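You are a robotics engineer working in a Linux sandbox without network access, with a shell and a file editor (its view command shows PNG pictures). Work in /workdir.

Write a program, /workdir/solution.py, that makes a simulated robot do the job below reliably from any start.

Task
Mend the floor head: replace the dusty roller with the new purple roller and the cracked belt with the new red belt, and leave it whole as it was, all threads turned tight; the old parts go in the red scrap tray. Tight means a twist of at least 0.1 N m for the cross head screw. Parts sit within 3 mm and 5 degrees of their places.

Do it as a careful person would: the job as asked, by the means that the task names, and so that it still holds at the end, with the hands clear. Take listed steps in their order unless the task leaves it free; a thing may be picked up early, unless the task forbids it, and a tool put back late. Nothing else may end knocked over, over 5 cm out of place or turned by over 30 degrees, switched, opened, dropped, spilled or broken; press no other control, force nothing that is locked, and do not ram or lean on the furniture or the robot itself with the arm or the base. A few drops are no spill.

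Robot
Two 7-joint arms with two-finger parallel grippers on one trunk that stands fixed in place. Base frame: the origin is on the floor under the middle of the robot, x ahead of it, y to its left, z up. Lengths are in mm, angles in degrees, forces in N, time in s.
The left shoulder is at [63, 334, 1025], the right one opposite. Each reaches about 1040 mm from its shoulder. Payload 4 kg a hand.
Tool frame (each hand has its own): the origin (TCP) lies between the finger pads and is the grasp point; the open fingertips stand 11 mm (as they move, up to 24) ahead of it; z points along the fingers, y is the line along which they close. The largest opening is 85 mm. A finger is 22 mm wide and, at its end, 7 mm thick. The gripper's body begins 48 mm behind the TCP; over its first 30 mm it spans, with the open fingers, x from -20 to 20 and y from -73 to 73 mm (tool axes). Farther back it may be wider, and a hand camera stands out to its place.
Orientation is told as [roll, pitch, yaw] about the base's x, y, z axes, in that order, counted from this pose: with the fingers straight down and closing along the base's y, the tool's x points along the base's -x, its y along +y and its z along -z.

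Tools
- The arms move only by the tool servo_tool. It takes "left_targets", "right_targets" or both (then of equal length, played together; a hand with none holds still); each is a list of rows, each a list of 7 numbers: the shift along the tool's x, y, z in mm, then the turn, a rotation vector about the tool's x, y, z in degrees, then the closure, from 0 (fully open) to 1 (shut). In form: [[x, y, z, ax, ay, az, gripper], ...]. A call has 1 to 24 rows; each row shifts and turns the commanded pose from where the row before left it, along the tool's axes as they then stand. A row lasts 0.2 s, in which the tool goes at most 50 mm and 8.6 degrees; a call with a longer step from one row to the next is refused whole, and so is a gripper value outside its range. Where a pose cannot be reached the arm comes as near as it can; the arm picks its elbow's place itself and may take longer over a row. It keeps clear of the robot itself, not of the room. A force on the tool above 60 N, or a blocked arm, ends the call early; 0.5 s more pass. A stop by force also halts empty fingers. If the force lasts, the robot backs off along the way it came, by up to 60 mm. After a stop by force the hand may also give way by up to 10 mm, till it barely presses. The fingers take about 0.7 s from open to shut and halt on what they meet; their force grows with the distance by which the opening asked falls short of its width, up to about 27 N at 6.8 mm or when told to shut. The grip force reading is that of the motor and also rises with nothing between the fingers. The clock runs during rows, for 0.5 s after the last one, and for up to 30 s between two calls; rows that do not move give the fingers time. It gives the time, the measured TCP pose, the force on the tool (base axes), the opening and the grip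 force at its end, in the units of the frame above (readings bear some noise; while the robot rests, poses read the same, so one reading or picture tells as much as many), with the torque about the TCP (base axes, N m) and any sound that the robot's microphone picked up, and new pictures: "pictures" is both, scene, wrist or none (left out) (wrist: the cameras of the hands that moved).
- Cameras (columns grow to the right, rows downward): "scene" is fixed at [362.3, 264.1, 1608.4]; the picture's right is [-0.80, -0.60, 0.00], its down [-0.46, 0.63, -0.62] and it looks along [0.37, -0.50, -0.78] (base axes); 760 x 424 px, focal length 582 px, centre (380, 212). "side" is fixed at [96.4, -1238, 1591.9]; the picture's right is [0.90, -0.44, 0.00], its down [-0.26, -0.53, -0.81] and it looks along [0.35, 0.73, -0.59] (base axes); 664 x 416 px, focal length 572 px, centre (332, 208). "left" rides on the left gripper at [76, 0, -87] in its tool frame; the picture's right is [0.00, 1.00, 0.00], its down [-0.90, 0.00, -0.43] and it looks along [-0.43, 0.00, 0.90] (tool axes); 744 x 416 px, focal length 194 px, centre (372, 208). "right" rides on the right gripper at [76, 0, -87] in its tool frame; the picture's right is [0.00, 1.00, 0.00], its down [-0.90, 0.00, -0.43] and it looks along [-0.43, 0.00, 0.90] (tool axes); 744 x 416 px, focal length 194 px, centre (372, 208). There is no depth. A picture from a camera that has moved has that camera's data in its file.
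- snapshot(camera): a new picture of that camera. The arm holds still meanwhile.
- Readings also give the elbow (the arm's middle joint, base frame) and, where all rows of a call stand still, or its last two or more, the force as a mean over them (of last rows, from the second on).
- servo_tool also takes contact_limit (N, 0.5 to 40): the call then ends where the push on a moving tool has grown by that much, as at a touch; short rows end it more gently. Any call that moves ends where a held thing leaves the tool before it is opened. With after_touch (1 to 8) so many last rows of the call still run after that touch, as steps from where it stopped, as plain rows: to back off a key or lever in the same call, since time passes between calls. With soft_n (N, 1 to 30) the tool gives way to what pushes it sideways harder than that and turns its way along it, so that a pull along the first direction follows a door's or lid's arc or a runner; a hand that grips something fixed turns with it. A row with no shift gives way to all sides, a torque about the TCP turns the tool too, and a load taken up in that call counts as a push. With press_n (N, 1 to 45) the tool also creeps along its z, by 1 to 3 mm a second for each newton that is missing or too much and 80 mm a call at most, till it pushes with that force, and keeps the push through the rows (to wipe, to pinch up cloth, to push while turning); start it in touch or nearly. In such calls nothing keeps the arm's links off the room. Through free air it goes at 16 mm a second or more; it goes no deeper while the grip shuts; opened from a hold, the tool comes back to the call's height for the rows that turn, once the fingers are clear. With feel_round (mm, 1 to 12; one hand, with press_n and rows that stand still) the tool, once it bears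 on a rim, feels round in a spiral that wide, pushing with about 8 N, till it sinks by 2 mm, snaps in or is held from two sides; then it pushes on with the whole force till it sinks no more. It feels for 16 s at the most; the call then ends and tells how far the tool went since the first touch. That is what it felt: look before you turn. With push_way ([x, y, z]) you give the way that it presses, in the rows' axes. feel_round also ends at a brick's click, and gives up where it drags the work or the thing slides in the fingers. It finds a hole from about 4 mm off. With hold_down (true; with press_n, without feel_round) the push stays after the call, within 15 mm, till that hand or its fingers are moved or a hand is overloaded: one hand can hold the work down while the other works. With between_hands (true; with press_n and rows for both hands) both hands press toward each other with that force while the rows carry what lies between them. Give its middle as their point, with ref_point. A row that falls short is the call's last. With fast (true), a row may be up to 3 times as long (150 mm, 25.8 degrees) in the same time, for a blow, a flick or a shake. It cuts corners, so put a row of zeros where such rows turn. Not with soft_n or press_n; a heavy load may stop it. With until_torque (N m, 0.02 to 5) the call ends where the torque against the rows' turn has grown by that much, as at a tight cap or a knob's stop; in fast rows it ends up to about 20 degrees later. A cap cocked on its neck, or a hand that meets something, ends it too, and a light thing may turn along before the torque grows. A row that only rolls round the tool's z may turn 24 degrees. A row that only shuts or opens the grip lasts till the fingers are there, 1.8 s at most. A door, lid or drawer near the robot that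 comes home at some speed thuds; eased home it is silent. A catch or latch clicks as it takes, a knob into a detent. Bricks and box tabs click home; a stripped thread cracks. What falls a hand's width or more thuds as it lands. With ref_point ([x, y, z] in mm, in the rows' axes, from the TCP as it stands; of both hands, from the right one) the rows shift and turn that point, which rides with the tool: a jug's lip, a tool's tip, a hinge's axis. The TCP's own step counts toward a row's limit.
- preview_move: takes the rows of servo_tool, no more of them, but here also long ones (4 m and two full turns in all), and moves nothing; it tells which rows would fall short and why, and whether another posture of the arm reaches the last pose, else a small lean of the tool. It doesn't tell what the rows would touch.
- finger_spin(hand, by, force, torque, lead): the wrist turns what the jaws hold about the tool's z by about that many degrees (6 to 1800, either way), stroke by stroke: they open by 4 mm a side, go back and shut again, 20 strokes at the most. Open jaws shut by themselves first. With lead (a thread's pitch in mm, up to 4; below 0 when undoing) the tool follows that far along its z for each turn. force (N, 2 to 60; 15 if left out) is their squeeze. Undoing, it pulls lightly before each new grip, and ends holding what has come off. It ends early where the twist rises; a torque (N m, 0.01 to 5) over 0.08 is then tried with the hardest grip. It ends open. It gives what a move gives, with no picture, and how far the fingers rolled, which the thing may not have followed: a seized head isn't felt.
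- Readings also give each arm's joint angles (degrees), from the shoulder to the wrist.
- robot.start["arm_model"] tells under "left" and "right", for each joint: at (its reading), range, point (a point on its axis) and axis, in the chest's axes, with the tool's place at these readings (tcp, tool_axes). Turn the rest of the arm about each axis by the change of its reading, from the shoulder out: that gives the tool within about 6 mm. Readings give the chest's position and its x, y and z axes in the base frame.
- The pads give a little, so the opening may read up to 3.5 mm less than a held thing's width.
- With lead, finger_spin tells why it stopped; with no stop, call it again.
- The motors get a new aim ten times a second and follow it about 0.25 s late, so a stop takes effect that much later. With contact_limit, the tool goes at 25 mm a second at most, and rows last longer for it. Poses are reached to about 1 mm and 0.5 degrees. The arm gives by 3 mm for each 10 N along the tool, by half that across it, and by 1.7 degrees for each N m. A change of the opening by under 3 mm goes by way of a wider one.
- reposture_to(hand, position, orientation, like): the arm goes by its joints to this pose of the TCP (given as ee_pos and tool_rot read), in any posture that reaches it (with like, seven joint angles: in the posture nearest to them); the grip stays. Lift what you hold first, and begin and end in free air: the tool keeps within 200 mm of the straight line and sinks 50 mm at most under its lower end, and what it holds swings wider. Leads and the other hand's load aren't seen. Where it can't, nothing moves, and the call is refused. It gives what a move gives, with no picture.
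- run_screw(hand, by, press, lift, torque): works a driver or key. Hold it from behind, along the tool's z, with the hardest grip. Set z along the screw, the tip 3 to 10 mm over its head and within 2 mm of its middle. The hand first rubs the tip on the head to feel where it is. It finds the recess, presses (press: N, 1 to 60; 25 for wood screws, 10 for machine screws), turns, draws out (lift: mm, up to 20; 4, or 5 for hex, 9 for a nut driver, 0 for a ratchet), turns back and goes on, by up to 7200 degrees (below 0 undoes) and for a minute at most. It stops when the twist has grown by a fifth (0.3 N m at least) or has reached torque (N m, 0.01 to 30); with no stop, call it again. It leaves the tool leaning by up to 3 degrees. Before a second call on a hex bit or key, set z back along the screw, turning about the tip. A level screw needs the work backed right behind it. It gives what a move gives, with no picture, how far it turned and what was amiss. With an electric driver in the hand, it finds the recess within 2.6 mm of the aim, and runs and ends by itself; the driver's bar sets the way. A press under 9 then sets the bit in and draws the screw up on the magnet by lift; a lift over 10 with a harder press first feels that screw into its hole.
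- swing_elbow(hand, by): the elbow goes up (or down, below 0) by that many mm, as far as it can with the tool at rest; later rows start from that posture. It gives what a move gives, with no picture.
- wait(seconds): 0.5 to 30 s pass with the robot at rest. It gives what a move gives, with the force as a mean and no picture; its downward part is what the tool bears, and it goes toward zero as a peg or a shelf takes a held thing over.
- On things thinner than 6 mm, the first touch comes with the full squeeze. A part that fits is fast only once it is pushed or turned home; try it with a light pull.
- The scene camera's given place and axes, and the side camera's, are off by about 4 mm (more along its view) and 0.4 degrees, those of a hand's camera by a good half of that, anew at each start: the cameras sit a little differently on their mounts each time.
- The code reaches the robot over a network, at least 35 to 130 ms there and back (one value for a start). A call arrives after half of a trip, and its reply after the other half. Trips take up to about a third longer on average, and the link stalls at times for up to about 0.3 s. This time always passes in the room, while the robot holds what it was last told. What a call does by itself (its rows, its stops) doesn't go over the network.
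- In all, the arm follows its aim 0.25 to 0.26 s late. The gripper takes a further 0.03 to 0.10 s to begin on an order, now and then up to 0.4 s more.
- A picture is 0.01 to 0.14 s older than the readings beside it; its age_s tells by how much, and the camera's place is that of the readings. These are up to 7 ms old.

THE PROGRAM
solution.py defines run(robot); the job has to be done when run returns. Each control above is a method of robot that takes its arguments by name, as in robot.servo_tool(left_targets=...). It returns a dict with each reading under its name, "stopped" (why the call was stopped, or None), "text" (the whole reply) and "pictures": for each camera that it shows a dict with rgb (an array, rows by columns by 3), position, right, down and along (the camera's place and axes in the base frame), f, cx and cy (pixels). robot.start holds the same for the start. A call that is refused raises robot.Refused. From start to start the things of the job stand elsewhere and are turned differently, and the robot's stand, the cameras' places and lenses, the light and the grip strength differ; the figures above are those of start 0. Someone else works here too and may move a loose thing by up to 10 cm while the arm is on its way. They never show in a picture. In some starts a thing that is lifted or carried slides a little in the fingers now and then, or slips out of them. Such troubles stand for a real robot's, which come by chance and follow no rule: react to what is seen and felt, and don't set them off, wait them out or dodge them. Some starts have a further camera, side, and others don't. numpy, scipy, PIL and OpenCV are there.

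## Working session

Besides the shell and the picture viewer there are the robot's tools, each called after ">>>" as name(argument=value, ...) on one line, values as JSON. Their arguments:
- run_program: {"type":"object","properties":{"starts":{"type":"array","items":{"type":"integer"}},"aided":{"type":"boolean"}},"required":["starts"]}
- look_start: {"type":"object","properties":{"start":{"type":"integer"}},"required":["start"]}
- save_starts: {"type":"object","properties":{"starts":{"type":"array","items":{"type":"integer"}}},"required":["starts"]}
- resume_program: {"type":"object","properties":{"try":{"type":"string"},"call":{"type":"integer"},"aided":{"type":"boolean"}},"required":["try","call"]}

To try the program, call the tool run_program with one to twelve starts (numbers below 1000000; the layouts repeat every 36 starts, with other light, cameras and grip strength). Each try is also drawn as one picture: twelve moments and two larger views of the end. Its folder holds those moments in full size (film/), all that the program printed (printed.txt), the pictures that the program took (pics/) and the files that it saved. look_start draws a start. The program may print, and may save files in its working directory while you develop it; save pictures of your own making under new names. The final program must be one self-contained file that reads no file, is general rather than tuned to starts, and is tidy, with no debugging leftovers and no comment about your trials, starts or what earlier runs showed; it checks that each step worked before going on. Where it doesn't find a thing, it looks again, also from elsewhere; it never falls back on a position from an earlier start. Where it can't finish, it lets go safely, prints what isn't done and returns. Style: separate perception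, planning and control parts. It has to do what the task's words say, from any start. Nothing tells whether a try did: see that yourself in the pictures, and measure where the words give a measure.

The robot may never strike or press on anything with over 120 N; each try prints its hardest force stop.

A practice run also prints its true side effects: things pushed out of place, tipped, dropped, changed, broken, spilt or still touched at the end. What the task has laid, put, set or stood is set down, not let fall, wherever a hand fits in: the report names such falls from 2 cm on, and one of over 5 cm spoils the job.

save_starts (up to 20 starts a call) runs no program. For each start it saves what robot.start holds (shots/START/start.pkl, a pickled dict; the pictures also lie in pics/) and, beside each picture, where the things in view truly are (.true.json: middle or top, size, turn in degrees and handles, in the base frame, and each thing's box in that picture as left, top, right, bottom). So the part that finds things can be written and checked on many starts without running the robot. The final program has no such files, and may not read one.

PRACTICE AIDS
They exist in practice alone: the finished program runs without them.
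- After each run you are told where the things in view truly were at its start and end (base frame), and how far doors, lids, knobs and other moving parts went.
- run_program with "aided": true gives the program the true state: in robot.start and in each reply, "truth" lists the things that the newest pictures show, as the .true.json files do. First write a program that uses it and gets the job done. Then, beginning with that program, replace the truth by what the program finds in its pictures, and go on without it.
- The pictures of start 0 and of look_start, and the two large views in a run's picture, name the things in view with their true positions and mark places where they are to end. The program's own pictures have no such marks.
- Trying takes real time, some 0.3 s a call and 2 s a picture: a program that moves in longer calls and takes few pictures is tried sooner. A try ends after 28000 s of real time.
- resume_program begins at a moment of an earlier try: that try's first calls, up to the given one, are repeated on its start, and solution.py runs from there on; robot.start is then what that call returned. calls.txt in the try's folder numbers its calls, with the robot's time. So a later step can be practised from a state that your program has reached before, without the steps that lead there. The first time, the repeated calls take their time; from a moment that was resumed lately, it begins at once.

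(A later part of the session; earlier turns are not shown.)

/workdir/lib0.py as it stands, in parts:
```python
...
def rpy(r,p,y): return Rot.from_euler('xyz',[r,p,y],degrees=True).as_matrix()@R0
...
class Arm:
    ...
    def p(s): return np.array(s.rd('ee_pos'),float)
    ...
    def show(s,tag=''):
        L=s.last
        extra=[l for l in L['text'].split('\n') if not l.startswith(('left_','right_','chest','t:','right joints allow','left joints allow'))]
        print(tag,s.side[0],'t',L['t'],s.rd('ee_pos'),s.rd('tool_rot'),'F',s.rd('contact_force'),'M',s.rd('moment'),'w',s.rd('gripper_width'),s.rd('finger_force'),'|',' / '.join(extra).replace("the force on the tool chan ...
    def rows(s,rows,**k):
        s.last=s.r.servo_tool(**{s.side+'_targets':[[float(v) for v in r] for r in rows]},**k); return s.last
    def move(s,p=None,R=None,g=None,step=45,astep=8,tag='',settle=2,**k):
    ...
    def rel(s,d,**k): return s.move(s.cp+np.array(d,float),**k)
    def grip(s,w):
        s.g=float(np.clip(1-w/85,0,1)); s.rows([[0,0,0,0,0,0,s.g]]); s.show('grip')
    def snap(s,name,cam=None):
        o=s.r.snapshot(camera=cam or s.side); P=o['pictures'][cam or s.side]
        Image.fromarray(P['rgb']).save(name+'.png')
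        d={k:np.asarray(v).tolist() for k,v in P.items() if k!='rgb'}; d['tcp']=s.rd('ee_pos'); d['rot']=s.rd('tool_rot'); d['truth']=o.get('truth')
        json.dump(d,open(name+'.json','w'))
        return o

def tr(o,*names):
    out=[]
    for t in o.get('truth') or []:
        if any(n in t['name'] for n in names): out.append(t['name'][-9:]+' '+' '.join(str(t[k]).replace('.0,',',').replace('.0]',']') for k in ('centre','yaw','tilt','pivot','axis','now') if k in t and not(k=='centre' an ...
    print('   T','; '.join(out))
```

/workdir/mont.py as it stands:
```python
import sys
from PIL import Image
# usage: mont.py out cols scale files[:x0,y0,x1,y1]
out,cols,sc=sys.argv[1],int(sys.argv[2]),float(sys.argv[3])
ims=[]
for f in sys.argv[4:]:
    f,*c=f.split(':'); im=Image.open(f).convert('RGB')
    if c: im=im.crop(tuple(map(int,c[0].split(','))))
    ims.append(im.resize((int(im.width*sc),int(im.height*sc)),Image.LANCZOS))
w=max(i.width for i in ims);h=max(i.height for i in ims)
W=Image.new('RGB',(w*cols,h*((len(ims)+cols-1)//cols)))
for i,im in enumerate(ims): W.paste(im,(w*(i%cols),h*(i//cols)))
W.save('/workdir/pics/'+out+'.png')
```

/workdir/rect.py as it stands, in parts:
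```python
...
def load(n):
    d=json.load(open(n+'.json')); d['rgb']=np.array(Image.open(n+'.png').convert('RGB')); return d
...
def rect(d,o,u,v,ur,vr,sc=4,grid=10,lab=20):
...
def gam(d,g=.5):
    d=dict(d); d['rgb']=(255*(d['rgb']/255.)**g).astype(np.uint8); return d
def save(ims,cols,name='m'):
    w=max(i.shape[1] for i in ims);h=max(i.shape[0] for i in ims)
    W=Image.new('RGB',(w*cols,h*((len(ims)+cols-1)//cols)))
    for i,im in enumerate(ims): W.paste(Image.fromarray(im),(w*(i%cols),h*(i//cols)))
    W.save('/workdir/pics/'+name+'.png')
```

View /workdir/pics/m.png

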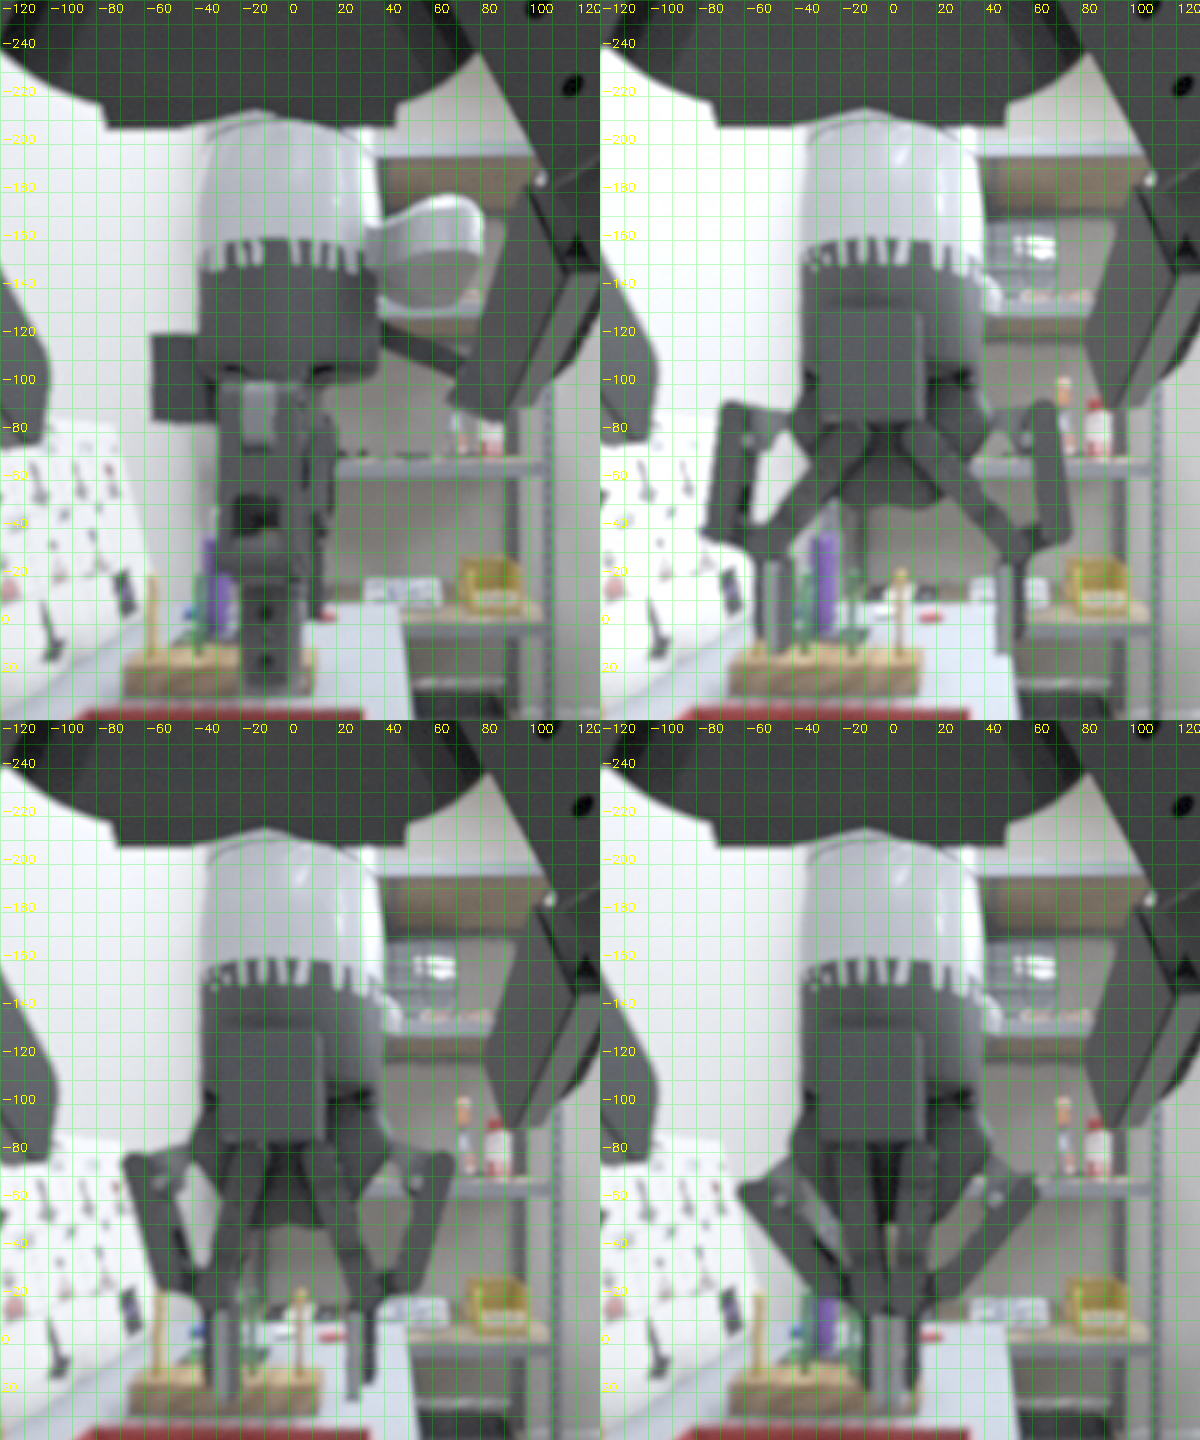

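```bash
cd /workdir; cat >> lib0.py <<'E'
SCREWS=[(693,-354),(741,-340),(741,-205),(693,-188)]
RD=rpy(0,-55,0)
def dpos(x,y,ztip): return np.array([x,y,ztip+136.])-RD[:,2]*6
def still(A,n): return [[0,0,0,0,0,0,A.g]]*n
def press(A,f,n,way=(0,0,-1.),**k):
    d=A.cR.T@np.array(way,float); return A.rows(still(A,n),press_n=f,push_way=list(map(float,d)),**k)
def sync(A): A.cp=A.p; 
E
cat > x.py <<'E'
def run(robot):
    A=Arm(robot,'right'); B=Arm(robot,'left')
    A.move([700,-460,950],RD)
    A.move(dpos(829,-460,726)-RD[:,2]*60); A.snap('a0')
    A.move(dpos(829,-460,726),step=20,tag='at'); A.grip(0); A.snap('a1')
    A.move(dpos(829,-460,815),step=15,tag='up'); tr(A.snap('a2'),'shaft')
    for i,(x,y) in enumerate(SCREWS):
        A.move(dpos(x,y,810),step=25)
        A.move(dpos(x,y,794),tag='over'); tr(A.snap('s%d'%i),'shaft')
        A.rel([0,0,-14],step=2,contact_limit=2,settle=0)
        press(A,10,24); A.show('p')
        press(A,10,5); A.show('p')
        A.rel([0,0,20],step=5); A.cp[2]=A.p[2]
    tr(A.snap('a3'),'head screw','shaft')
    A.move(dpos(829,-460,815),step=25); A.move(dpos(829,-460,797),step=25);tr(A.snap('a4'),'shaft')
    A.move(dpos(829,-460,720),step=5,contact_limit=4,settle=0,tag='in')
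    A.grip(85); A.rel(-RD[:,2]*70); tr(A.snap('a5'),'driver')
    A.move([717,-272,880],rpy(0,0,90),tag='x'); tr(A.snap('a6'),'screw')
    A.move([717,-272,830],rpy(0,0,90),tag='x'); A.snap('a7')
E
cat lib0.py x.py > solution.py; python3 - <<'E'
from rect import *
D='runs/003_start26/'
ims=[rect(load(D+'a1'),[0,0,784],[0,1,0],[1,0,0],(-380,-110),(600,780),sc=4),rect(load(D+'a2'),[0,0,784],[0,1,0],[1,0,0],(-380,-110),(600,780),sc=4)]
save(ims,1)
E
```

```text
(no output)
```

>>> run_program(starts=[26], aided=true)

```text
start 26: the program ran to its end; ended at 80 s after 48 calls; force stops 0; side effects: none; picture: runs/009_start26/film.png
truly, at the start (base frame, mm): purple roller middle [552.0, -248.0, 743.0], turned -90.0 degrees; red belt middle [584.0, -435.0, 741.0], turned -90.0 degrees; yellow belt cover middle [685.0, -146.0, 767.0], turned -90.0 degrees; grey sole plate middle [685.0, -263.0, 786.0], turned -90.0 degrees; dusty roller middle [647.0, -253.0, 760.0], turned -90.0 degrees; scrap top [658.0, -570.0, 724.0], turned -90.0 degrees; electric cross screwdriver middle [829.0, -460.0, 879.0], turned -90.0 degrees; red scrap tray middle [658.0, -570.0, 732.0], turned -90.0 degrees; yellow bristle strip middle [610.0, -725.0, 785.0], turned -90.0 degrees
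truly, at the end (base frame, mm): purple roller middle [552.0, -248.0, 743.0], turned -90.0 degrees; red belt middle [584.0, -435.0, 741.0], turned -90.0 degrees; yellow belt cover middle [685.0, -146.0, 767.0], turned -90.0 degrees; grey sole plate middle [685.0, -263.0, 786.0], turned -90.0 degrees; cross head screw middle [693.0, -188.0, 786.0], turned 177.0 degrees; cross head screw middle [693.0, -354.0, 786.0], turned -91.0 degrees; cross head screw middle [741.0, -205.0, 786.0], turned -56.0 degrees; cross head screw middle [741.0, -340.0, 786.0], turned 114.0 degrees; dusty roller middle [647.0, -253.0, 760.0], turned -90.0 degrees; scrap top [658.0, -570.0, 724.0], turned -90.0 degrees; leaflet middle [897.0, -170.0, 868.0], turned -89.0 degrees; electric cross screwdriver middle [829.0, -462.0, 879.0], turned -90.0 degrees; red scrap tray middle [658.0, -570.0, 732.0], turned -90.0 degrees
truly, parts that move: way bar (green end pushed in: it drives in; red: o slides from -5 (shut) to 5 (open) mm: -5 at the start, -5 to -5 on the way, -5 at the end; electric cross screwdriver shaft turns from 0 (shut) to 360 (open) degrees: 0 at the start, 0 to 9805.6 on the way, 9805.6 at the end
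M [0.02, 0.04, 0.02] w 42.0 21.6 | 
   T ver shaft [740, -340, 795] [0.01, 0, 1] 2537.4
mv r t 29.9 [736.4, -340.3, 924.7] [0.1, -55.3, 0.0] F [0.2, 1.0, -2.9] M [0.03, -0.04, 0.01] w 42.0 21.6 | stopped in row 7 (right hand): touch
p r t 35.2 [736.6, -340.8, 928.0] [0.4, -55.4, -0.1] F [-0.3, 0.7, 8.1] M [0.11, 0.06, -0.04] w 42.0 21.6 | 
p r t 36.8 [736.7, -341.0, 928.0] [0.3, -55.4, 0.0] F [-0.5, 0.3, 8.0] M [0.06, 0.02, -0.01] w 42.0 21.9 | 
over r t 41.8 [735.6, -207.3, 932.5] [-0.1, -54.8, 0.3] F [-0.3, 0.2, -3.4] M [0.05, 0.04, -0.01] w 42.0 22.2 | 
   T ver shaft [740, -207, 794] [0.01, 0, 1] 4974.6
mv r t 43.7 [735.5, -206.5, 926.7] [-0.2, -54.8, 0.3] F [-0.7, 0.4, -2.4] M [0.02, 0.05, 0.02] w 42.0 22.3 | stopped in row 6 (right hand): touch
p r t 49.1 [736.8, -205.3, 928.4] [0.2, -55.4, 0.1] F [-1.1, -0.3, 8.1] M [-0.01, 0.06, -0.04] w 42.0 21.6 | 
p r t 50.6 [737.0, -205.7, 927.9] [0.2, -55.4, 0.1] F [0.2, 0.0, 5.7] M [-0.03, 0.02, -0.01] w 42.0 21.3 | 
over r t 55.1 [687.0, -188.8, 932.9] [-0.1, -54.8, 0.3] F [0.1, -0.7, -3.3] M [0.01, -0.01, 0.01] w 42.0 21.5 | 
   T ver shaft [691, -189, 795] [0.01, 0, 1] 7305.6
mv r t 57.1 [688.3, -189.5, 925.1] [0.4, -55.1, -0.1] F [0.8, 1.2, -2.2] M [0.23, -0.15, 0.01] w 42.0 22.0 | stopped in row 7 (right hand): touch
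p r t 62.5 [688.2, -189.1, 927.8] [0.4, -55.3, -0.2] F [-0.5, 0.3, 8.6] M [0.04, 0.05, -0.01] w 42.0 22.3 | 
p r t 64.0 [688.4, -188.7, 927.8] [0.2, -55.2, 0.0] F [-0.2, -0.7, 6.4] M [-0.01, 0.0, -0.01] w 42.0 21.8 | 
   T ead screw [693, -188, 786] 177.0 0; ead screw [693, -354, 786] -91.0 0; ead screw [741, -205, 786] -56.0 0; ead screw [741, -340, 786] 114.0 0; ver shaft [692, -189, 803] [0, 0, 1] 9805.6
   T ver shaft [833, -463, 796] [-0.03, 0, 1] 9805.6
in r t 72.2 [822.8, -461.3, 928.7] [-0.2, -54.8, 0.3] F [1.0, -0.6, -3.3] M [0.02, 0.03, 0.05] w 42.0 21.6 | stopped in row 4 (right hand): touch
grip r t 73.5 [824.1, -460.9, 929.1] [-0.1, -55.0, 0.3] F [0.9, 0.4, 0.2] M [0.01, -0.02, 0.0] w 85.0 0.1 | 
   T rewdriver [829, -462, 879] -90.0 1; ver shaft [828, -459, 726] [0.01, -0.02, 1] 9805.6
x r t 78.6 [716.4, -272.2, 880.9] [0.2, -0.1, 90.0] F [0.2, 0.0, 0.3] M [-0.02, 0.0, -0.02] w 85.0 0.0 | 
   T ead screw [693, -188, 786] 177.0 0; ead screw [693, -354, 786] -91.0 0; ead screw [741, -205, 786] -56.0 0; ead screw [741, -340, 786] 114.0 0; rewdriver [829, -462, 879] -90.0 1
x r t 80.2 [715.8, -272.6, 829.6] [0.2, -0.1, 89.9] F [-0.7, 0.1, -0.3] M [-0.02, 0.04, -0.01] w 85.0 0.0 |
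```

View /workdir/pics/m.png

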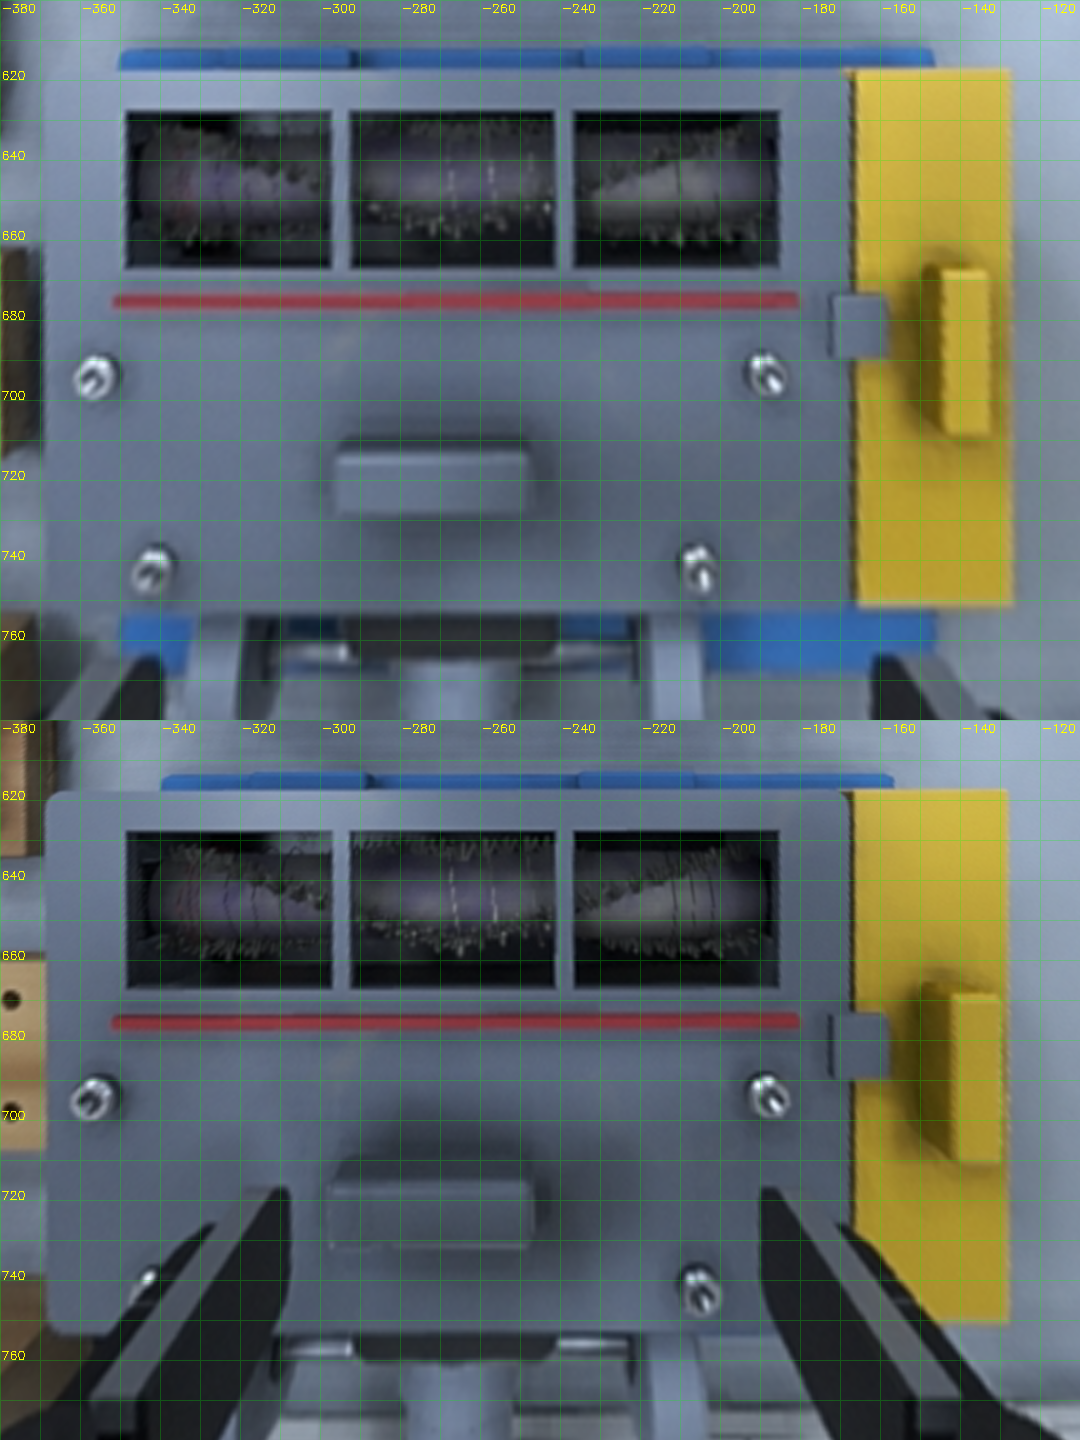

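```bash
cd /workdir; cat > x.py <<'E'
def run(robot):
    A=Arm(robot,'right'); B=Arm(robot,'left')
    A.move([620,-60,980],rpy(0,0,60),tag='x'); A.snap('t0')
    A.move([717,-271,860],rpy(0,0,90),g=1-32/85)
    A.move([717,-271,809],step=10,tag='x'); A.grip(0); A.snap('a0')
    A.rel([0,0,12],step=2,tag='up'); A.rel([0,0,30],step=10,tag='up'); tr(A.snap('a1'),'head screw','plate')
    A.move([600,0,850],rpy(0,0,180),step=25,tag='x')
    A.move([600,0,765],step=15,tag='x'); 
    A.rel([0,0,-30],step=2,contact_limit=3,settle=0); A.grip(35); A.rel([0,0,80]);  tr(A.snap('a2'),'head screw','plate')
    A.move([700,-260,900],rpy(0,0,90)); A.snap('a3')
    A.move([700,-260,860],rpy(0,0,0)); A.snap('a4')
    A.move([685,-145,850],rpy(0,0,0),g=1-28/85,tag='x'); A.snap('a5')
    A.move([685,-145,807],step=10,tag='x'); A.grip(0)
    A.rel([0,0,12],step=2,tag='up'); A.rel([0,0,50],step=5,tag='up'); tr(A.snap('a6'),'cover')
    B.last=A.last; B.move([560,-120,830],rpy(0,-60,0),tag='l'); B.snap('b0');B.move([400,100,1000],rpy(0,-30,0),tag='l'); A.last=B.last
    A.move([500,-380,870],tag='x'); A.move([500,-380,795],tag='x')
    A.rel([0,0,-30],step=2,contact_limit=3,settle=0); A.grip(35); A.rel([0,0,80]);  tr(A.snap('a7'),'cover')
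    A.move([700,-150,830],rpy(0,0,0),g=0); o=A.snap('c0'); print([t for t in o['truth'] if 'belt' in t['name'] or 'hous' in t['name']or 'head' in t['name']])
    A.move([700,-120,830],rpy(0,0,90)); A.move([690,-140,830],rpy(0,0,180)); A.snap('c1')
    A.move([680,-170,830],rpy(0,0,270),tag='x'); A.snap('c2')
    A.move([660,-170,815],rpy(0,-25,270),tag='x'); o=A.snap('c3'); print([t['name'] for t in o['truth']])
E
cat lib0.py x.py > solution.py
```

```text
(no output)
```

>>> resume_program(try="009_start26", call=47, aided=true)

```text
start 26: the program ran to its end; ended at 148 s after 44 calls; force stops 0; side effects: fh cover on the floor; picture: runs/010_start26/film.png
truly, at the start (base frame, mm): purple roller middle [552.0, -248.0, 743.0], turned -90.0 degrees; red belt middle [584.0, -435.0, 741.0], turned -90.0 degrees; yellow belt cover middle [685.0, -146.0, 767.0], turned -90.0 degrees; grey sole plate middle [685.0, -263.0, 786.0], turned -90.0 degrees; dusty roller middle [647.0, -253.0, 760.0], turned -90.0 degrees; scrap top [658.0, -570.0, 724.0], turned -90.0 degrees; electric cross screwdriver middle [829.0, -460.0, 879.0], turned -90.0 degrees; red scrap tray middle [658.0, -570.0, 732.0], turned -90.0 degrees; yellow bristle strip middle [610.0, -725.0, 785.0], turned -90.0 degrees
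truly, at the end (base frame, mm): purple roller middle [552.0, -248.0, 743.0], turned -90.0 degrees; red belt middle [584.0, -435.0, 741.0], turned -90.0 degrees; yellow belt cover middle [-120.0, -728.0, 21.0], turned 170.0 degrees; grey sole plate middle [591.0, -31.0, 730.0], turned 0.0 degrees; cross head screw middle [516.0, -23.0, 726.0], turned -90.0 degrees; cross head screw middle [533.0, 24.0, 726.0], turned 34.0 degrees; dusty roller middle [647.0, -253.0, 760.0], turned -90.0 degrees; cracked belt middle [676.0, -149.0, 760.0], turned -90.0 degrees; scrap top [658.0, -570.0, 724.0], turned -90.0 degrees; leaflet middle [897.0, -170.0, 868.0], turned -89.0 degrees; electric cross screwdriver shaft middle [828.0, -460.0, 775.0], turned to 9805.6 degrees (shut 0.0, open 360.0); way bar (green end pushed in: it drives in; red: o middle [833.0, -461.0, 828.0], slid to -5.0 (shut -5.0, open 5.0); electric cross screwdriver middle [829.0, -462.0, 879.0], turned -90.0 degrees; red scrap tray middle [658.0, -570.0, 732.0], turned -90.0 degrees; address label middle [713.0, 250.0, 795.0], turned -90.0 degrees; label feeder middle [761.0, 250.0, 757.0], turned -90.0 degrees
truly, parts that move: blue mailer right inner wall turns from 90 (shut) to 0 (open) degrees: 0 at the start, 0 to 0 on the way, 0 at the end; blue mailer right wall top turns from 90 (shut) to 0 (open) degrees: 0 at the start, 0 to 0 on the way, 0 at the end; way bar (green end pushed in: it drives in; red: o slides from -5 (shut) to 5 (open) mm: -5 at the start, -5 to -5 on the way, -5 at the end; electric cross screwdriver shaft turns from 0 (shut) to 360 (open) degrees: 9805.6 at the start, 9805.6 to 9805.6 on the way, 9805.6 at the end
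 [0.5, -0.9, -0.4] M [0.0, -0.03, 0.01] w 85.2 0.0 | left hand out of reach, approached as far as the arm can: row 5 (row 5: the arm would meet the other arm; short by 30.0 mm and 6.0 degrees)
l l t 125.0 [411.5, 178.0, 1150.6] [-0.2, -1.9, -0.2] F [-0.6, -0.5, 0.4] M [-0.01, -0.01, 0.02] w 85.2 0.0 | 
x r t 127.3 [499.3, -381.6, 871.4] [-0.3, -0.2, 0.3] F [0.9, -1.0, -0.4] M [0.0, -0.01, 0.04] w 11.9 21.2 | 
x r t 128.7 [499.8, -381.1, 796.0] [-0.2, -0.2, 0.3] F [0.4, 0.2, -0.1] M [0.0, -0.03, 0.0] w 11.9 21.6 | 
mv r t 130.6 [500.8, -381.1, 787.5] [-0.3, -0.3, 0.3] F [0.0, -0.6, 1.3] M [-0.05, -0.04, 0.01] w 11.9 21.2 | stopped in row 7 (right hand): touch
grip r t 131.5 [500.8, -381.1, 787.6] [-0.3, -0.3, 0.3] F [0.1, 0.2, 0.4] M [-0.05, -0.03, 0.0] w 35.3 0.0 | 
mv r t 132.8 [499.8, -382.0, 865.8] [-0.3, -0.3, 0.3] F [-0.9, 0.3, 0.2] M [0.03, 0.0, -0.02] w 35.3 0.0 | heard: thud, thud
   T elt cover [-13, -636, 50] 40.0 90
[{'name': 'red belt', 'centre': [584.0, -435.0, 741.0], 'size': [9.0, 88.0, 31.0], 'yaw': -90.0, 'tilt': 2, 'foot_top_z': [723.0, 758.0]}, {'name': 'yellow belt cover', 'centre': [-120.0, -728.0, 21.0], 'size': [42.0, 136.0, 55.0], 'yaw': 170.0, 'tilt': 90, 'foot_top_z': [0.0, 41.0]}, {'name': 'cross head screw', 'centre': [516.0, -23.0, 726.0], 'size': [11.0, 11.0, 13.0], 'yaw': -90.0, 'tilt': 0, 'foot_top_z': [720.0, 733.0]}, {'name': 'cross head screw', 'centre': [682.0, -24.0, 727.0], 'size': [11.0, 11.0, 13.0], 'yaw': 0.0, 'tilt': 0, 'foot_top_z': [720.0, 733.0]}, {'name': 'cross head screw', 'centre': [533.0, 24.0, 726.0], 'size': [11.0, 11.0, 13.0], 'yaw': 34.0, 'tilt': 0, 'foot_top_z': [720.0, 733.0]}, {'name': 'cross head screw', 'centre': [668.0, 25.0, 726.0], 'size': [11.0, 11.0, 13.0], 'yaw': -150.0, 'tilt': 0, 'foot_top_z': [720.0, 733.0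]}, {'name': 'cracked belt', 'centre': [676.0, -149.0, 760.0], 'size': [9.0, 88.0, 31.0], 'yaw': -90.0, 'tilt': 0, 'foot_top_z': [745.0, 775.0]}]
x r t 145.8 [680.0, -171.1, 829.8] [0.1, 0.0, -89.8] F [0.2, 0.0, 1.0] M [-0.01, 0.01, -0.03] w 85.3 0.1 | 
x r t 147.7 [660.5, -171.7, 814.1] [0.1, -25.3, -89.9] F [0.8, 0.9, 0.4] M [-0.01, 0.01, -0.02] w 85.3 0.0 | 
['purple roller', 'red belt', 'yellow belt cover', 'grey sole plate', 'cross head screw', 'cross head screw', 'dusty roller', 'cracked belt', 'scrap', 'leaflet', 'electric cross screwdriver shaft', 'way bar (green end pushed in: it drives in; red: o', 'electric cross screwdriver', 'red scrap tray', 'address label', 'label feeder']
```

```bash
cd /workdir; cd $(ls -d runs/* | tail -1); head -c 3300 printed.txt; python3 ../../mont.py m 2 1.25 t0.png a2.png a4.png b0.png c0.png c1.png c2.png c3.png
```

```text
x r t 82.5 [618.6, -59.2, 979.7] [-0.1, 0.2, 60.2] F [0.3, -0.5, 0.0] M [0.03, -0.01, 0.03] w 85.5 0.1 | 
x r t 87.0 [717.5, -271.3, 809.2] [-0.2, 0.3, 90.0] F [-0.5, -0.4, 0.0] M [0.01, -0.02, 0.01] w 31.9 0.1 | 
grip r t 88.2 [715.6, -271.7, 809.4] [0.1, 0.3, 90.0] F [-4.1, 0.2, 0.7] M [-0.01, 0.05, 0.06] w 16.0 21.8 | 
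up r t 90.5 [718.3, -271.6, 821.9] [-0.2, 0.3, 90.0] F [0.0, 0.0, -0.8] M [-0.03, -0.03, 0.02] w 16.0 21.5 | 
up r t 92.0 [717.7, -271.9, 851.4] [-0.2, 0.3, 90.0] F [-0.4, 0.4, -0.8] M [0.01, 0.0, 0.0] w 16.0 21.6 | 
   T ole plate [688, -263, 828] -90.0 1; ead screw [695, -355, 825] -90.0 1; ead screw [743, -340, 825] 120.0 1
x r t 95.6 [601.1, -1.4, 850.1] [0.0, 0.2, -179.8] F [0.6, 0.2, -1.0] M [0.0, 0.01, -0.02] w 16.0 22.1 | 
x r t 97.7 [600.3, -0.5, 764.1] [0.0, 0.2, -179.8] F [-0.2, 0.1, -1.0] M [0.04, -0.03, -0.02] w 16.0 21.4 | 
mv r t 99.8 [599.7, -0.8, 754.3] [0.2, -0.2, -179.8] F [-0.5, 0.0, -2.0] M [-0.01, -0.02, -0.02] w 16.0 22.4 | stopped in row 8 (right hand): touch
grip r t 100.8 [599.7, -0.8, 754.5] [0.2, -0.2, -179.8] F [0.1, -0.7, 0.0] M [0.01, 0.0, -0.02] w 35.2 0.1 | 
   T ole plate [591, -31, 730] 0.0 4; ead screw [516, -23, 726] -90.0 0; ead screw [682, -24, 727] 0.0 0; ead screw [533, 24, 726] 34.0 0; ead screw [668, 25, 726] -150.0 0
x r t 110.9 [683.1, -145.9, 853.1] [-0.3, -0.2, 0.3] F [-0.1, 0.5, 0.9] M [0.0, -0.01, 0.04] w 28.3 0.0 | 
x r t 113.1 [684.2, -146.4, 807.3] [-0.2, -0.2, 0.3] F [-0.1, -0.1, 0.9] M [0.0, -0.03, -0.02] w 28.3 0.0 | 
grip r t 114.2 [684.0, -143.7, 807.8] [0.0, -0.2, 0.4] F [-0.8, 2.7, 1.2] M [0.07, 0.01, -0.09] w 11.9 22.0 | 
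up r t 116.4 [684.3, -143.7, 818.6] [0.1, -0.2, 0.2] F [-0.4, 3.2, -0.9] M [0.13, -0.01, -0.07] w 11.9 21.4 | 
up r t 119.3 [685.5, -145.5, 870.3] [-0.2, -0.2, 0.3] F [-0.3, 0.5, -1.0] M [0.02, 0.0, -0.01] w 11.9 22.0 | 
   T elt cover [686, -148, 830] -90.0 1
l l t 122.3 [471.8, -42.5, 926.5] [0.0, -31.7, -0.2] F [0.5, -0.9, -0.4] M [0.0, -0.03, 0.01] w 85.2 0.0 | left hand out of reach, approached as far as the arm can: row 5 (row 5: the arm would meet the other arm; short by 30.0 mm and 6.0 degrees)
l l t 125.0 [411.5, 178.0, 1150.6] [-0.2, -1.9, -0.2] F [-0.6, -0.5, 0.4] M [-0.01, -0.01, 0.02] w 85.2 0.0 | 
x r t 127.3 [499.3, -381.6, 871.4] [-0.3, -0.2, 0.3] F [0.9, -1.0, -0.4] M [0.0, -0.01, 0.04] w 11.9 21.2 | 
x r t 128.7 [499.8, -381.1, 796.0] [-0.2, -0.2, 0.3] F [0.4, 0.2, -0.1] M [0.0, -0.03, 0.0] w 11.9 21.6 | 
mv r t 130.6 [500.8, -381.1, 787.5] [-0.3, -0.3, 0.3] F [0.0, -0.6, 1.3] M [-0.05, -0.04, 0.01] w 11.9 21.2 | stopped in row 7 (right hand): touch
grip r t 131.5 [500.8, -381.1, 787.6] [-0.3, -0.3, 0.3] F [0.1, 0.2, 0.4] M [-0.05, -0.03, 0.0] w 35.3 0.0 | 
mv r t 132.8 [499.8, -382.0, 865.8] [-0.3, -0.3, 0.3] F [-0.9, 0.3, 0.2] M [0.03, 0.0, -0.02] w 35.3 0.0 | heard: thud, thud
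   T elt cover [-13, -636, 50] 40.0 90
[{'name': 'red belt', 'centre': [584.0, -435.0, 741.0], 'size': [9.0, 88.0, 31.0], 'yaw': -90.0, 'tilt': 2, 'foot_top_z': [723.0, 758.0]}, {'name': 'yellow belt cover', 'centre': [-120.0, -728.0, 21.0], 'size': [42.0, 136.0, 55.0], 'yaw': 170.0, 'tilt': 90, 'foot_top_z': [0.0, 41.0]}, {'name': 'cross head screw', 'centre': [516.0, -23.0, 726.0], 'size': [11.0, 11.0, 13.0], 'yaw': -90.0, 'tilt': 0, 'foot_top_z': [72
```

View /workdir/pics/m.png

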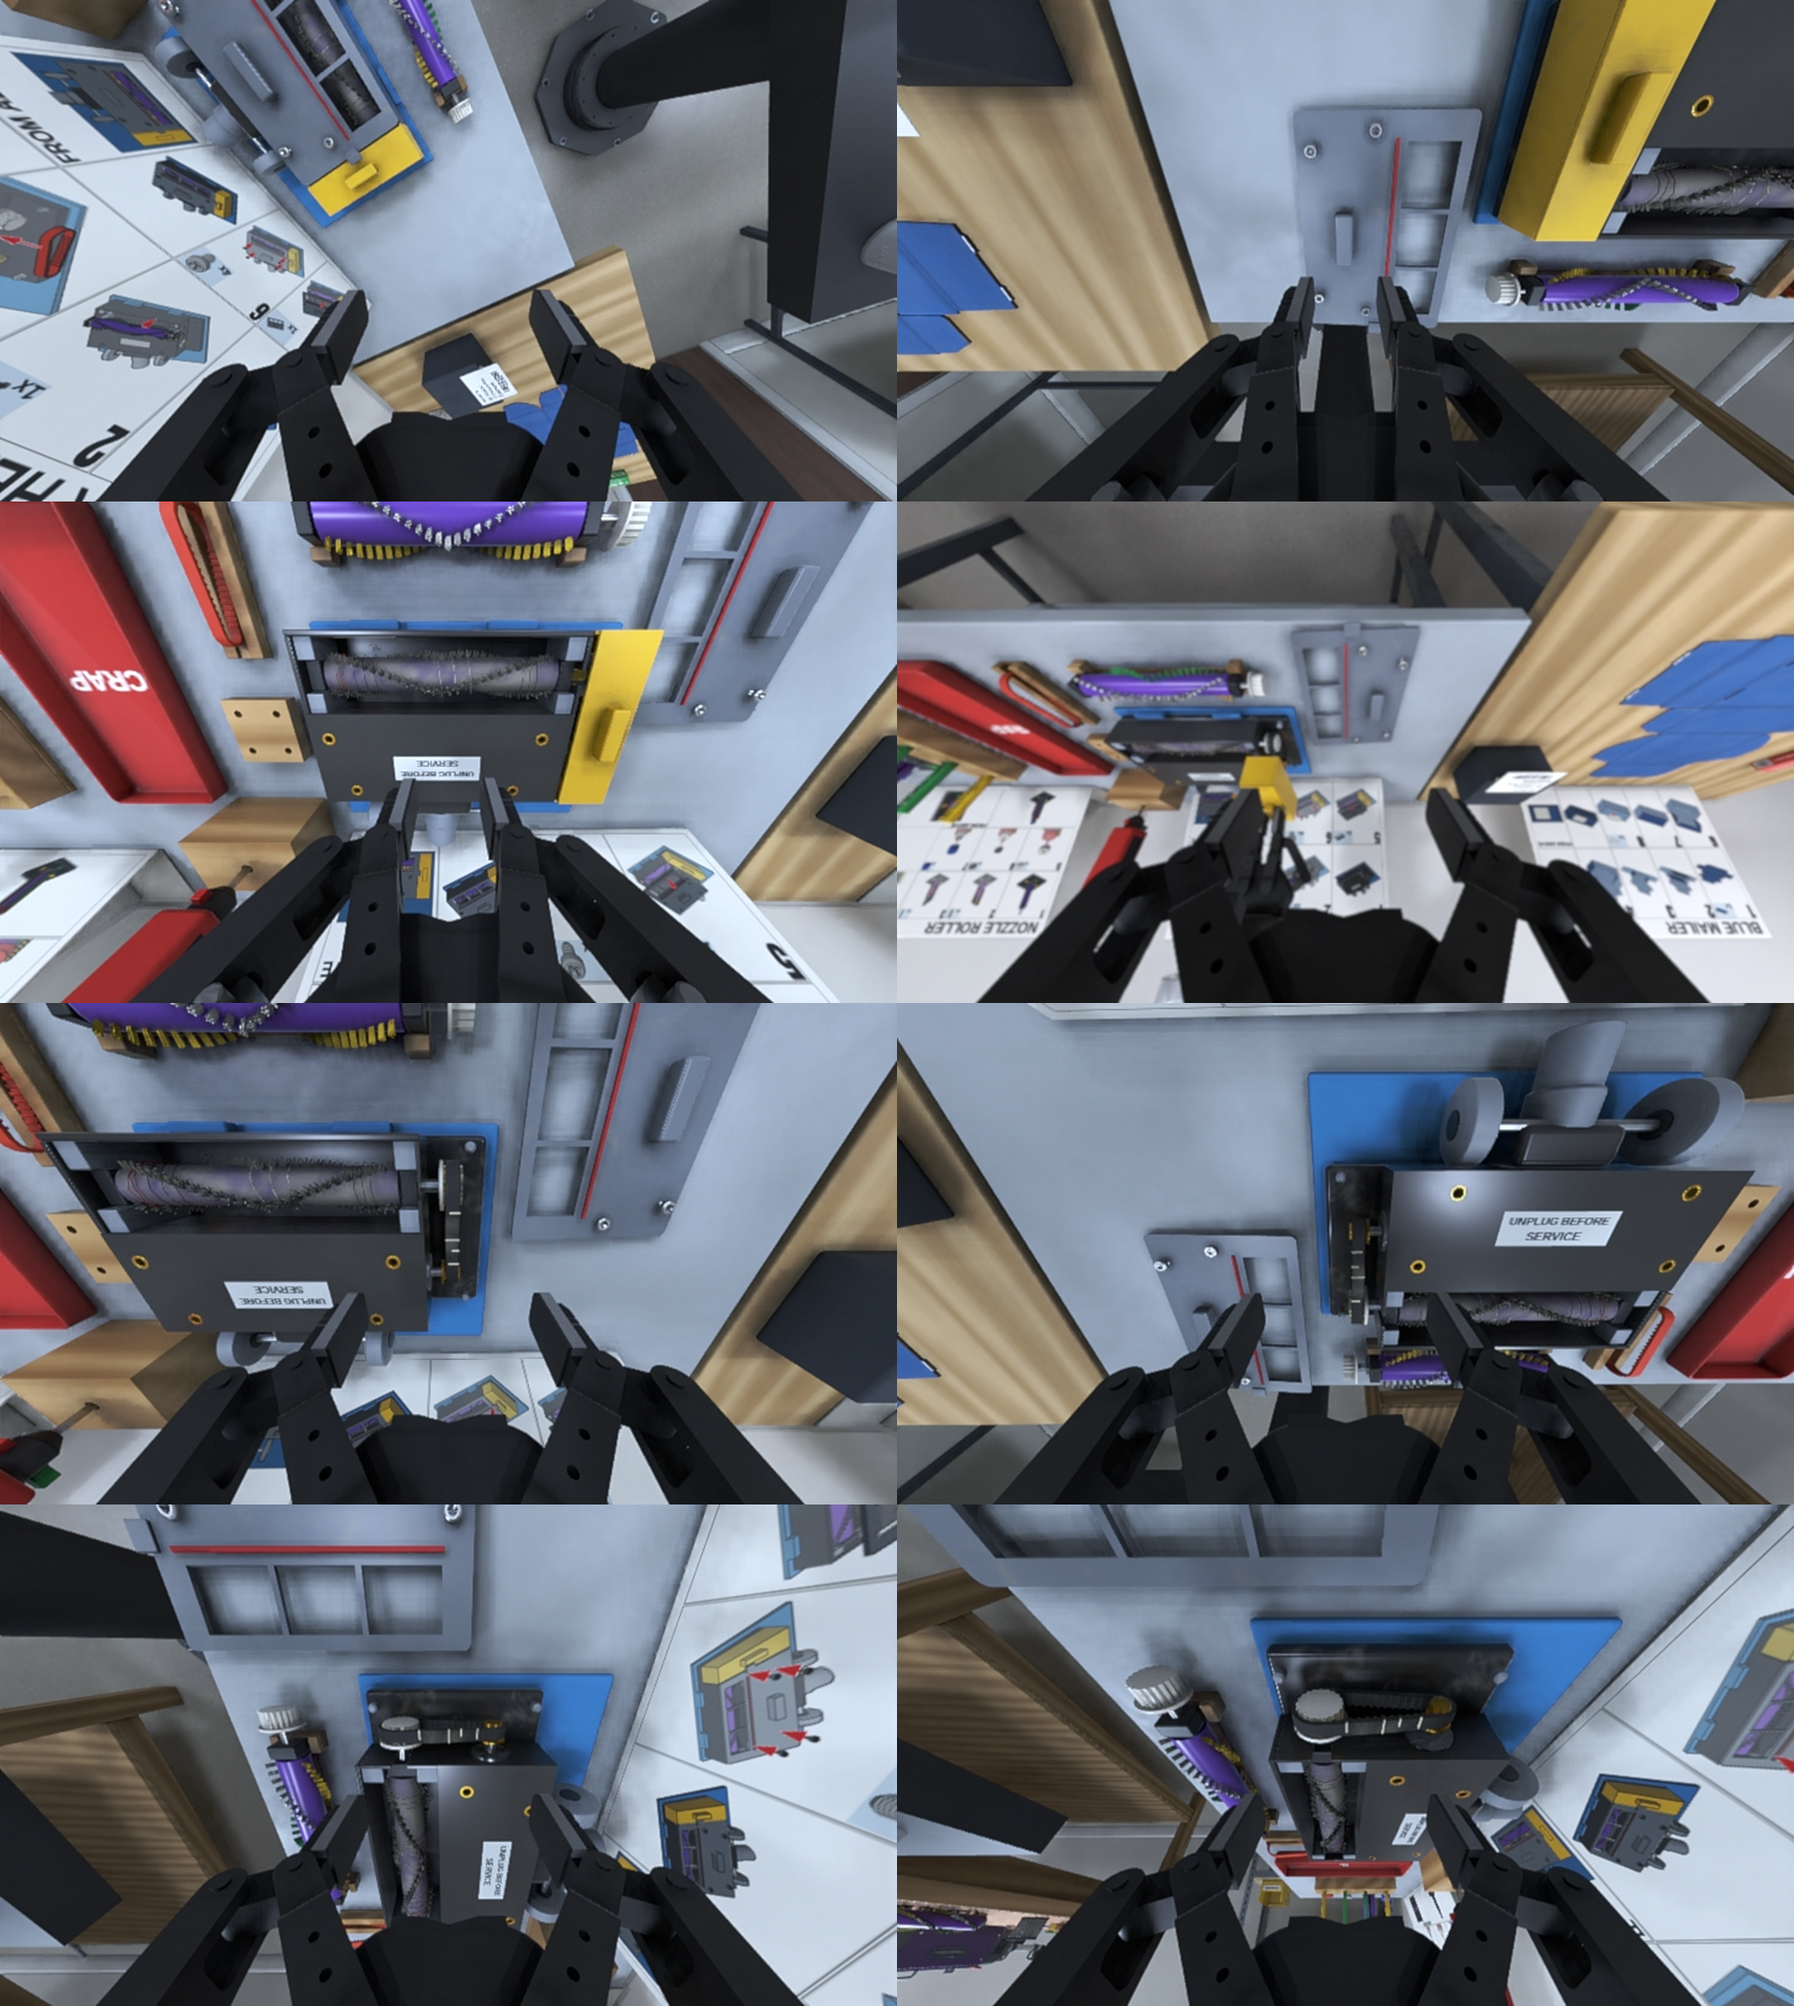

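```bash
cd /workdir; python3 - <<'E'
from rect import *
D='runs/010_start26/'
ims=[rect(gam(load(D+'a4'),.6),[0,0,780],[0,1,0],[1,0,0],(-385,-115),(600,770),sc=3.5),rect(gam(load(D+'c0'),.6),[0,0,760],[0,1,0],[1,0,0],(-210,-110),(610,760),sc=4),
rect(load(D+'t0'),[0,0,720],[0,1,0],[1,0,0],(-450,200),(420,960),sc=1.1,grid=50,lab=50),rect(gam(load(D+'c2'),.6),[0,0,740],[0,1,0],[1,0,0],(-210,-100),(600,770),sc=3.5)]
W=np.zeros((1200,945+400,3),np.uint8)
for im,(x,y) in zip(ims,[(0,0),(945,0),(0,600),(945,600)]): W[y:y+im.shape[0],x:x+im.shape[1]]=im
save([W],1)
E
grep -n "" runs/010_start26/calls.txt | sed -n 66,76p
```

```text
66:66 109.2 s snapshot
67:67 110.9 s servo_tool
68:68 111.0 s snapshot
69:69 113.1 s servo_tool
70:70 114.2 s servo_tool
71:71 116.4 s servo_tool
72:72 119.3 s servo_tool
73:73 119.4 s snapshot
74:74 122.3 s servo_tool
75:75 122.3 s snapshot
76:76 125.0 s servo_tool
```

View /workdir/pics/m.png

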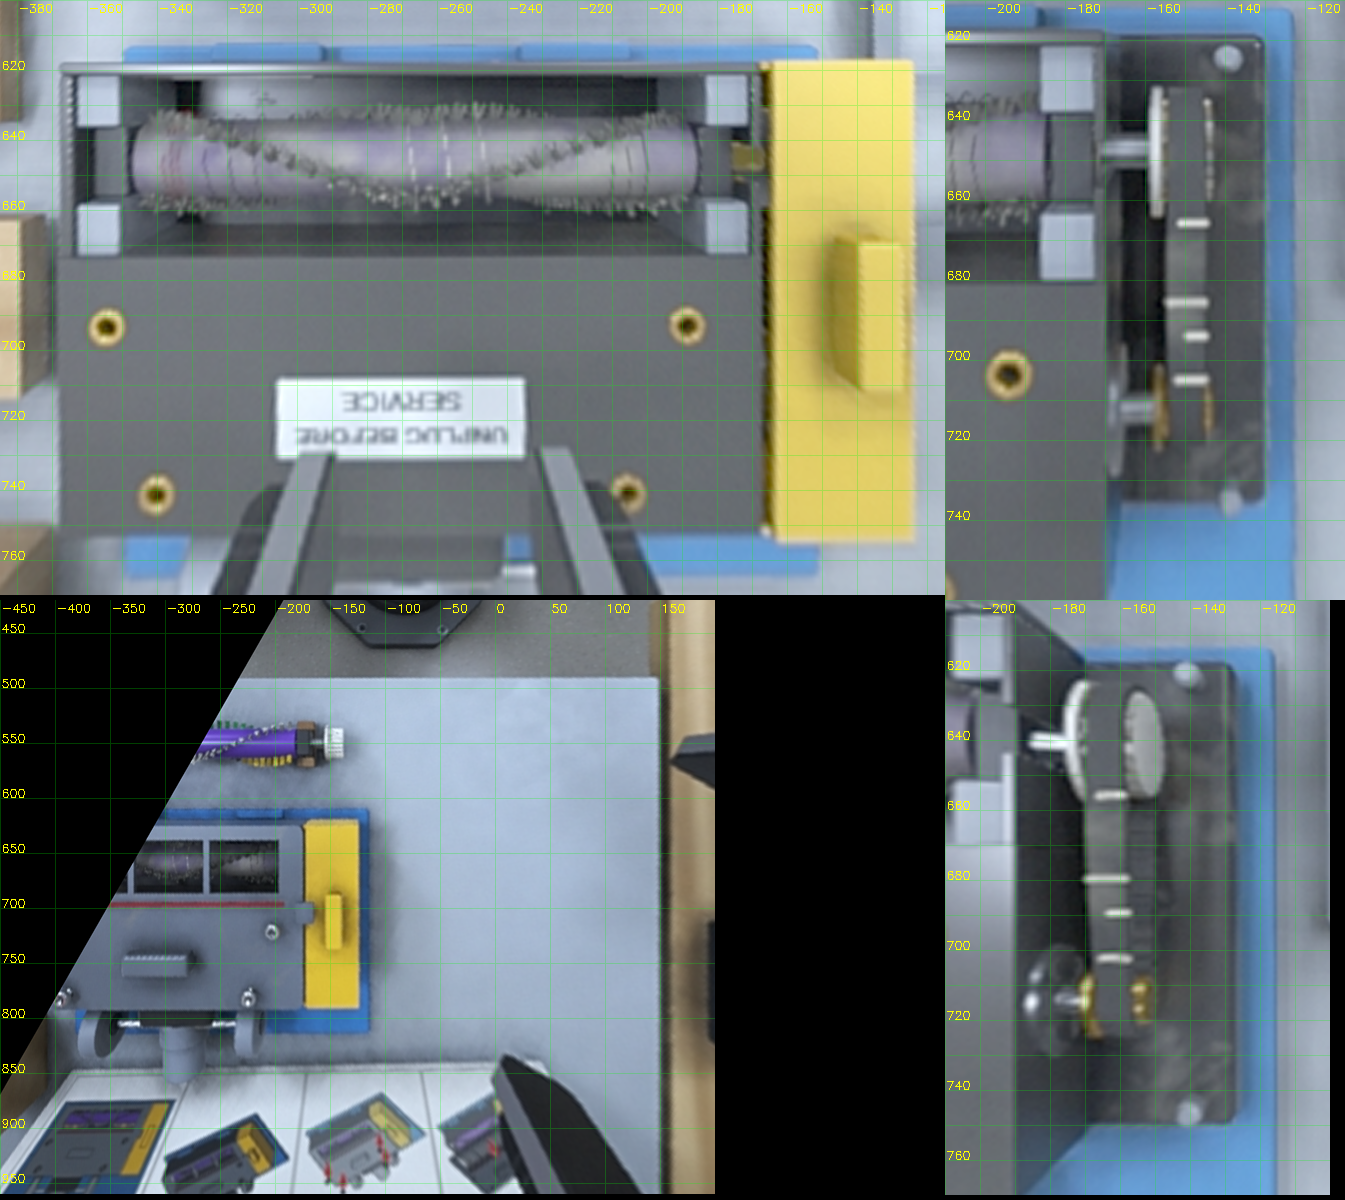

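```bash
cd /workdir; cat > x.py <<'E'
def run(robot):
    A=Arm(robot,'right'); B=Arm(robot,'left')
    A.cp=np.array([685,-145,869.]); A.cR=rpy(0,0,0); Z=rpy(0,0,0); Q=rpy(0,0,90)
    B.move([380,250,1050]); A.last=B.last
    A.move([745,-30,870],rpy(0,0,0)); A.move([680,-100,870],Z)
    A.move([600,75,870],Z,tag='x'); A.move([600,75,795],step=20)
    A.rel([0,0,-30],step=2,contact_limit=3,settle=0); A.grip(35); A.rel([0,0,80]);  tr(A.snap('a7'),'cover')
    A.move([681,-149,830],Z,g=1-15/85); A.move([681,-149,805],Z,tag='x'); A.snap('a0')
    A.move([681,-149,775],step=3,contact_limit=3,settle=0,tag='dn'); A.move([681,-149,783]); A.grip(0)
    for i in range(4): A.rel([0,4,0],step=1,tag='pull')
    tr(A.snap('a1'),'cracked'); A.rel([0,0,70],step=10); tr(A.snap('a2'),'cracked')
    A.move([600,-540,850]); A.move([600,-540,775],step=15); A.rel([0,0,-30],step=2,contact_limit=2,settle=0); A.grip(30); A.rel([0,0,90]); tr(A.snap('a3'),'cracked')
    A.move([647,-268,850],Q,g=1-35/85); A.move([647,-268,810],Q,tag='x'); A.snap('a4')
    A.move([647,-268,772],step=3,contact_limit=4,settle=0,tag='dn'); A.grip(0); tr(A.snap('a5'),'dusty')
    for i in range(3): A.rel([0,0,10],step=2,tag='up')
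    A.rel([0,0,50],step=10); tr(A.snap('a6'),'dusty')
    A.move([660,-590,860],Z); A.move([645,-590,775],step=15); A.rel([0,0,-30],step=2,contact_limit=2,settle=0); A.grip(40); A.rel([0,0,90]); tr(A.snap('a8'),'dusty')
    A.move([552,-263,850],Q,g=1-50/85); A.move([552,-263,762],Q,step=15,tag='x'); A.grip(0); tr(A.snap('a9'),'purple')
    A.rel([0,0,90],step=10); tr(A.snap('a10'),'purple')
E
cat lib0.py x.py > solution.py; sed -i 's/A.move(\[745,-30,870\],rpy(0,0,0)); //' solution.py
```

```text
(no output)
```

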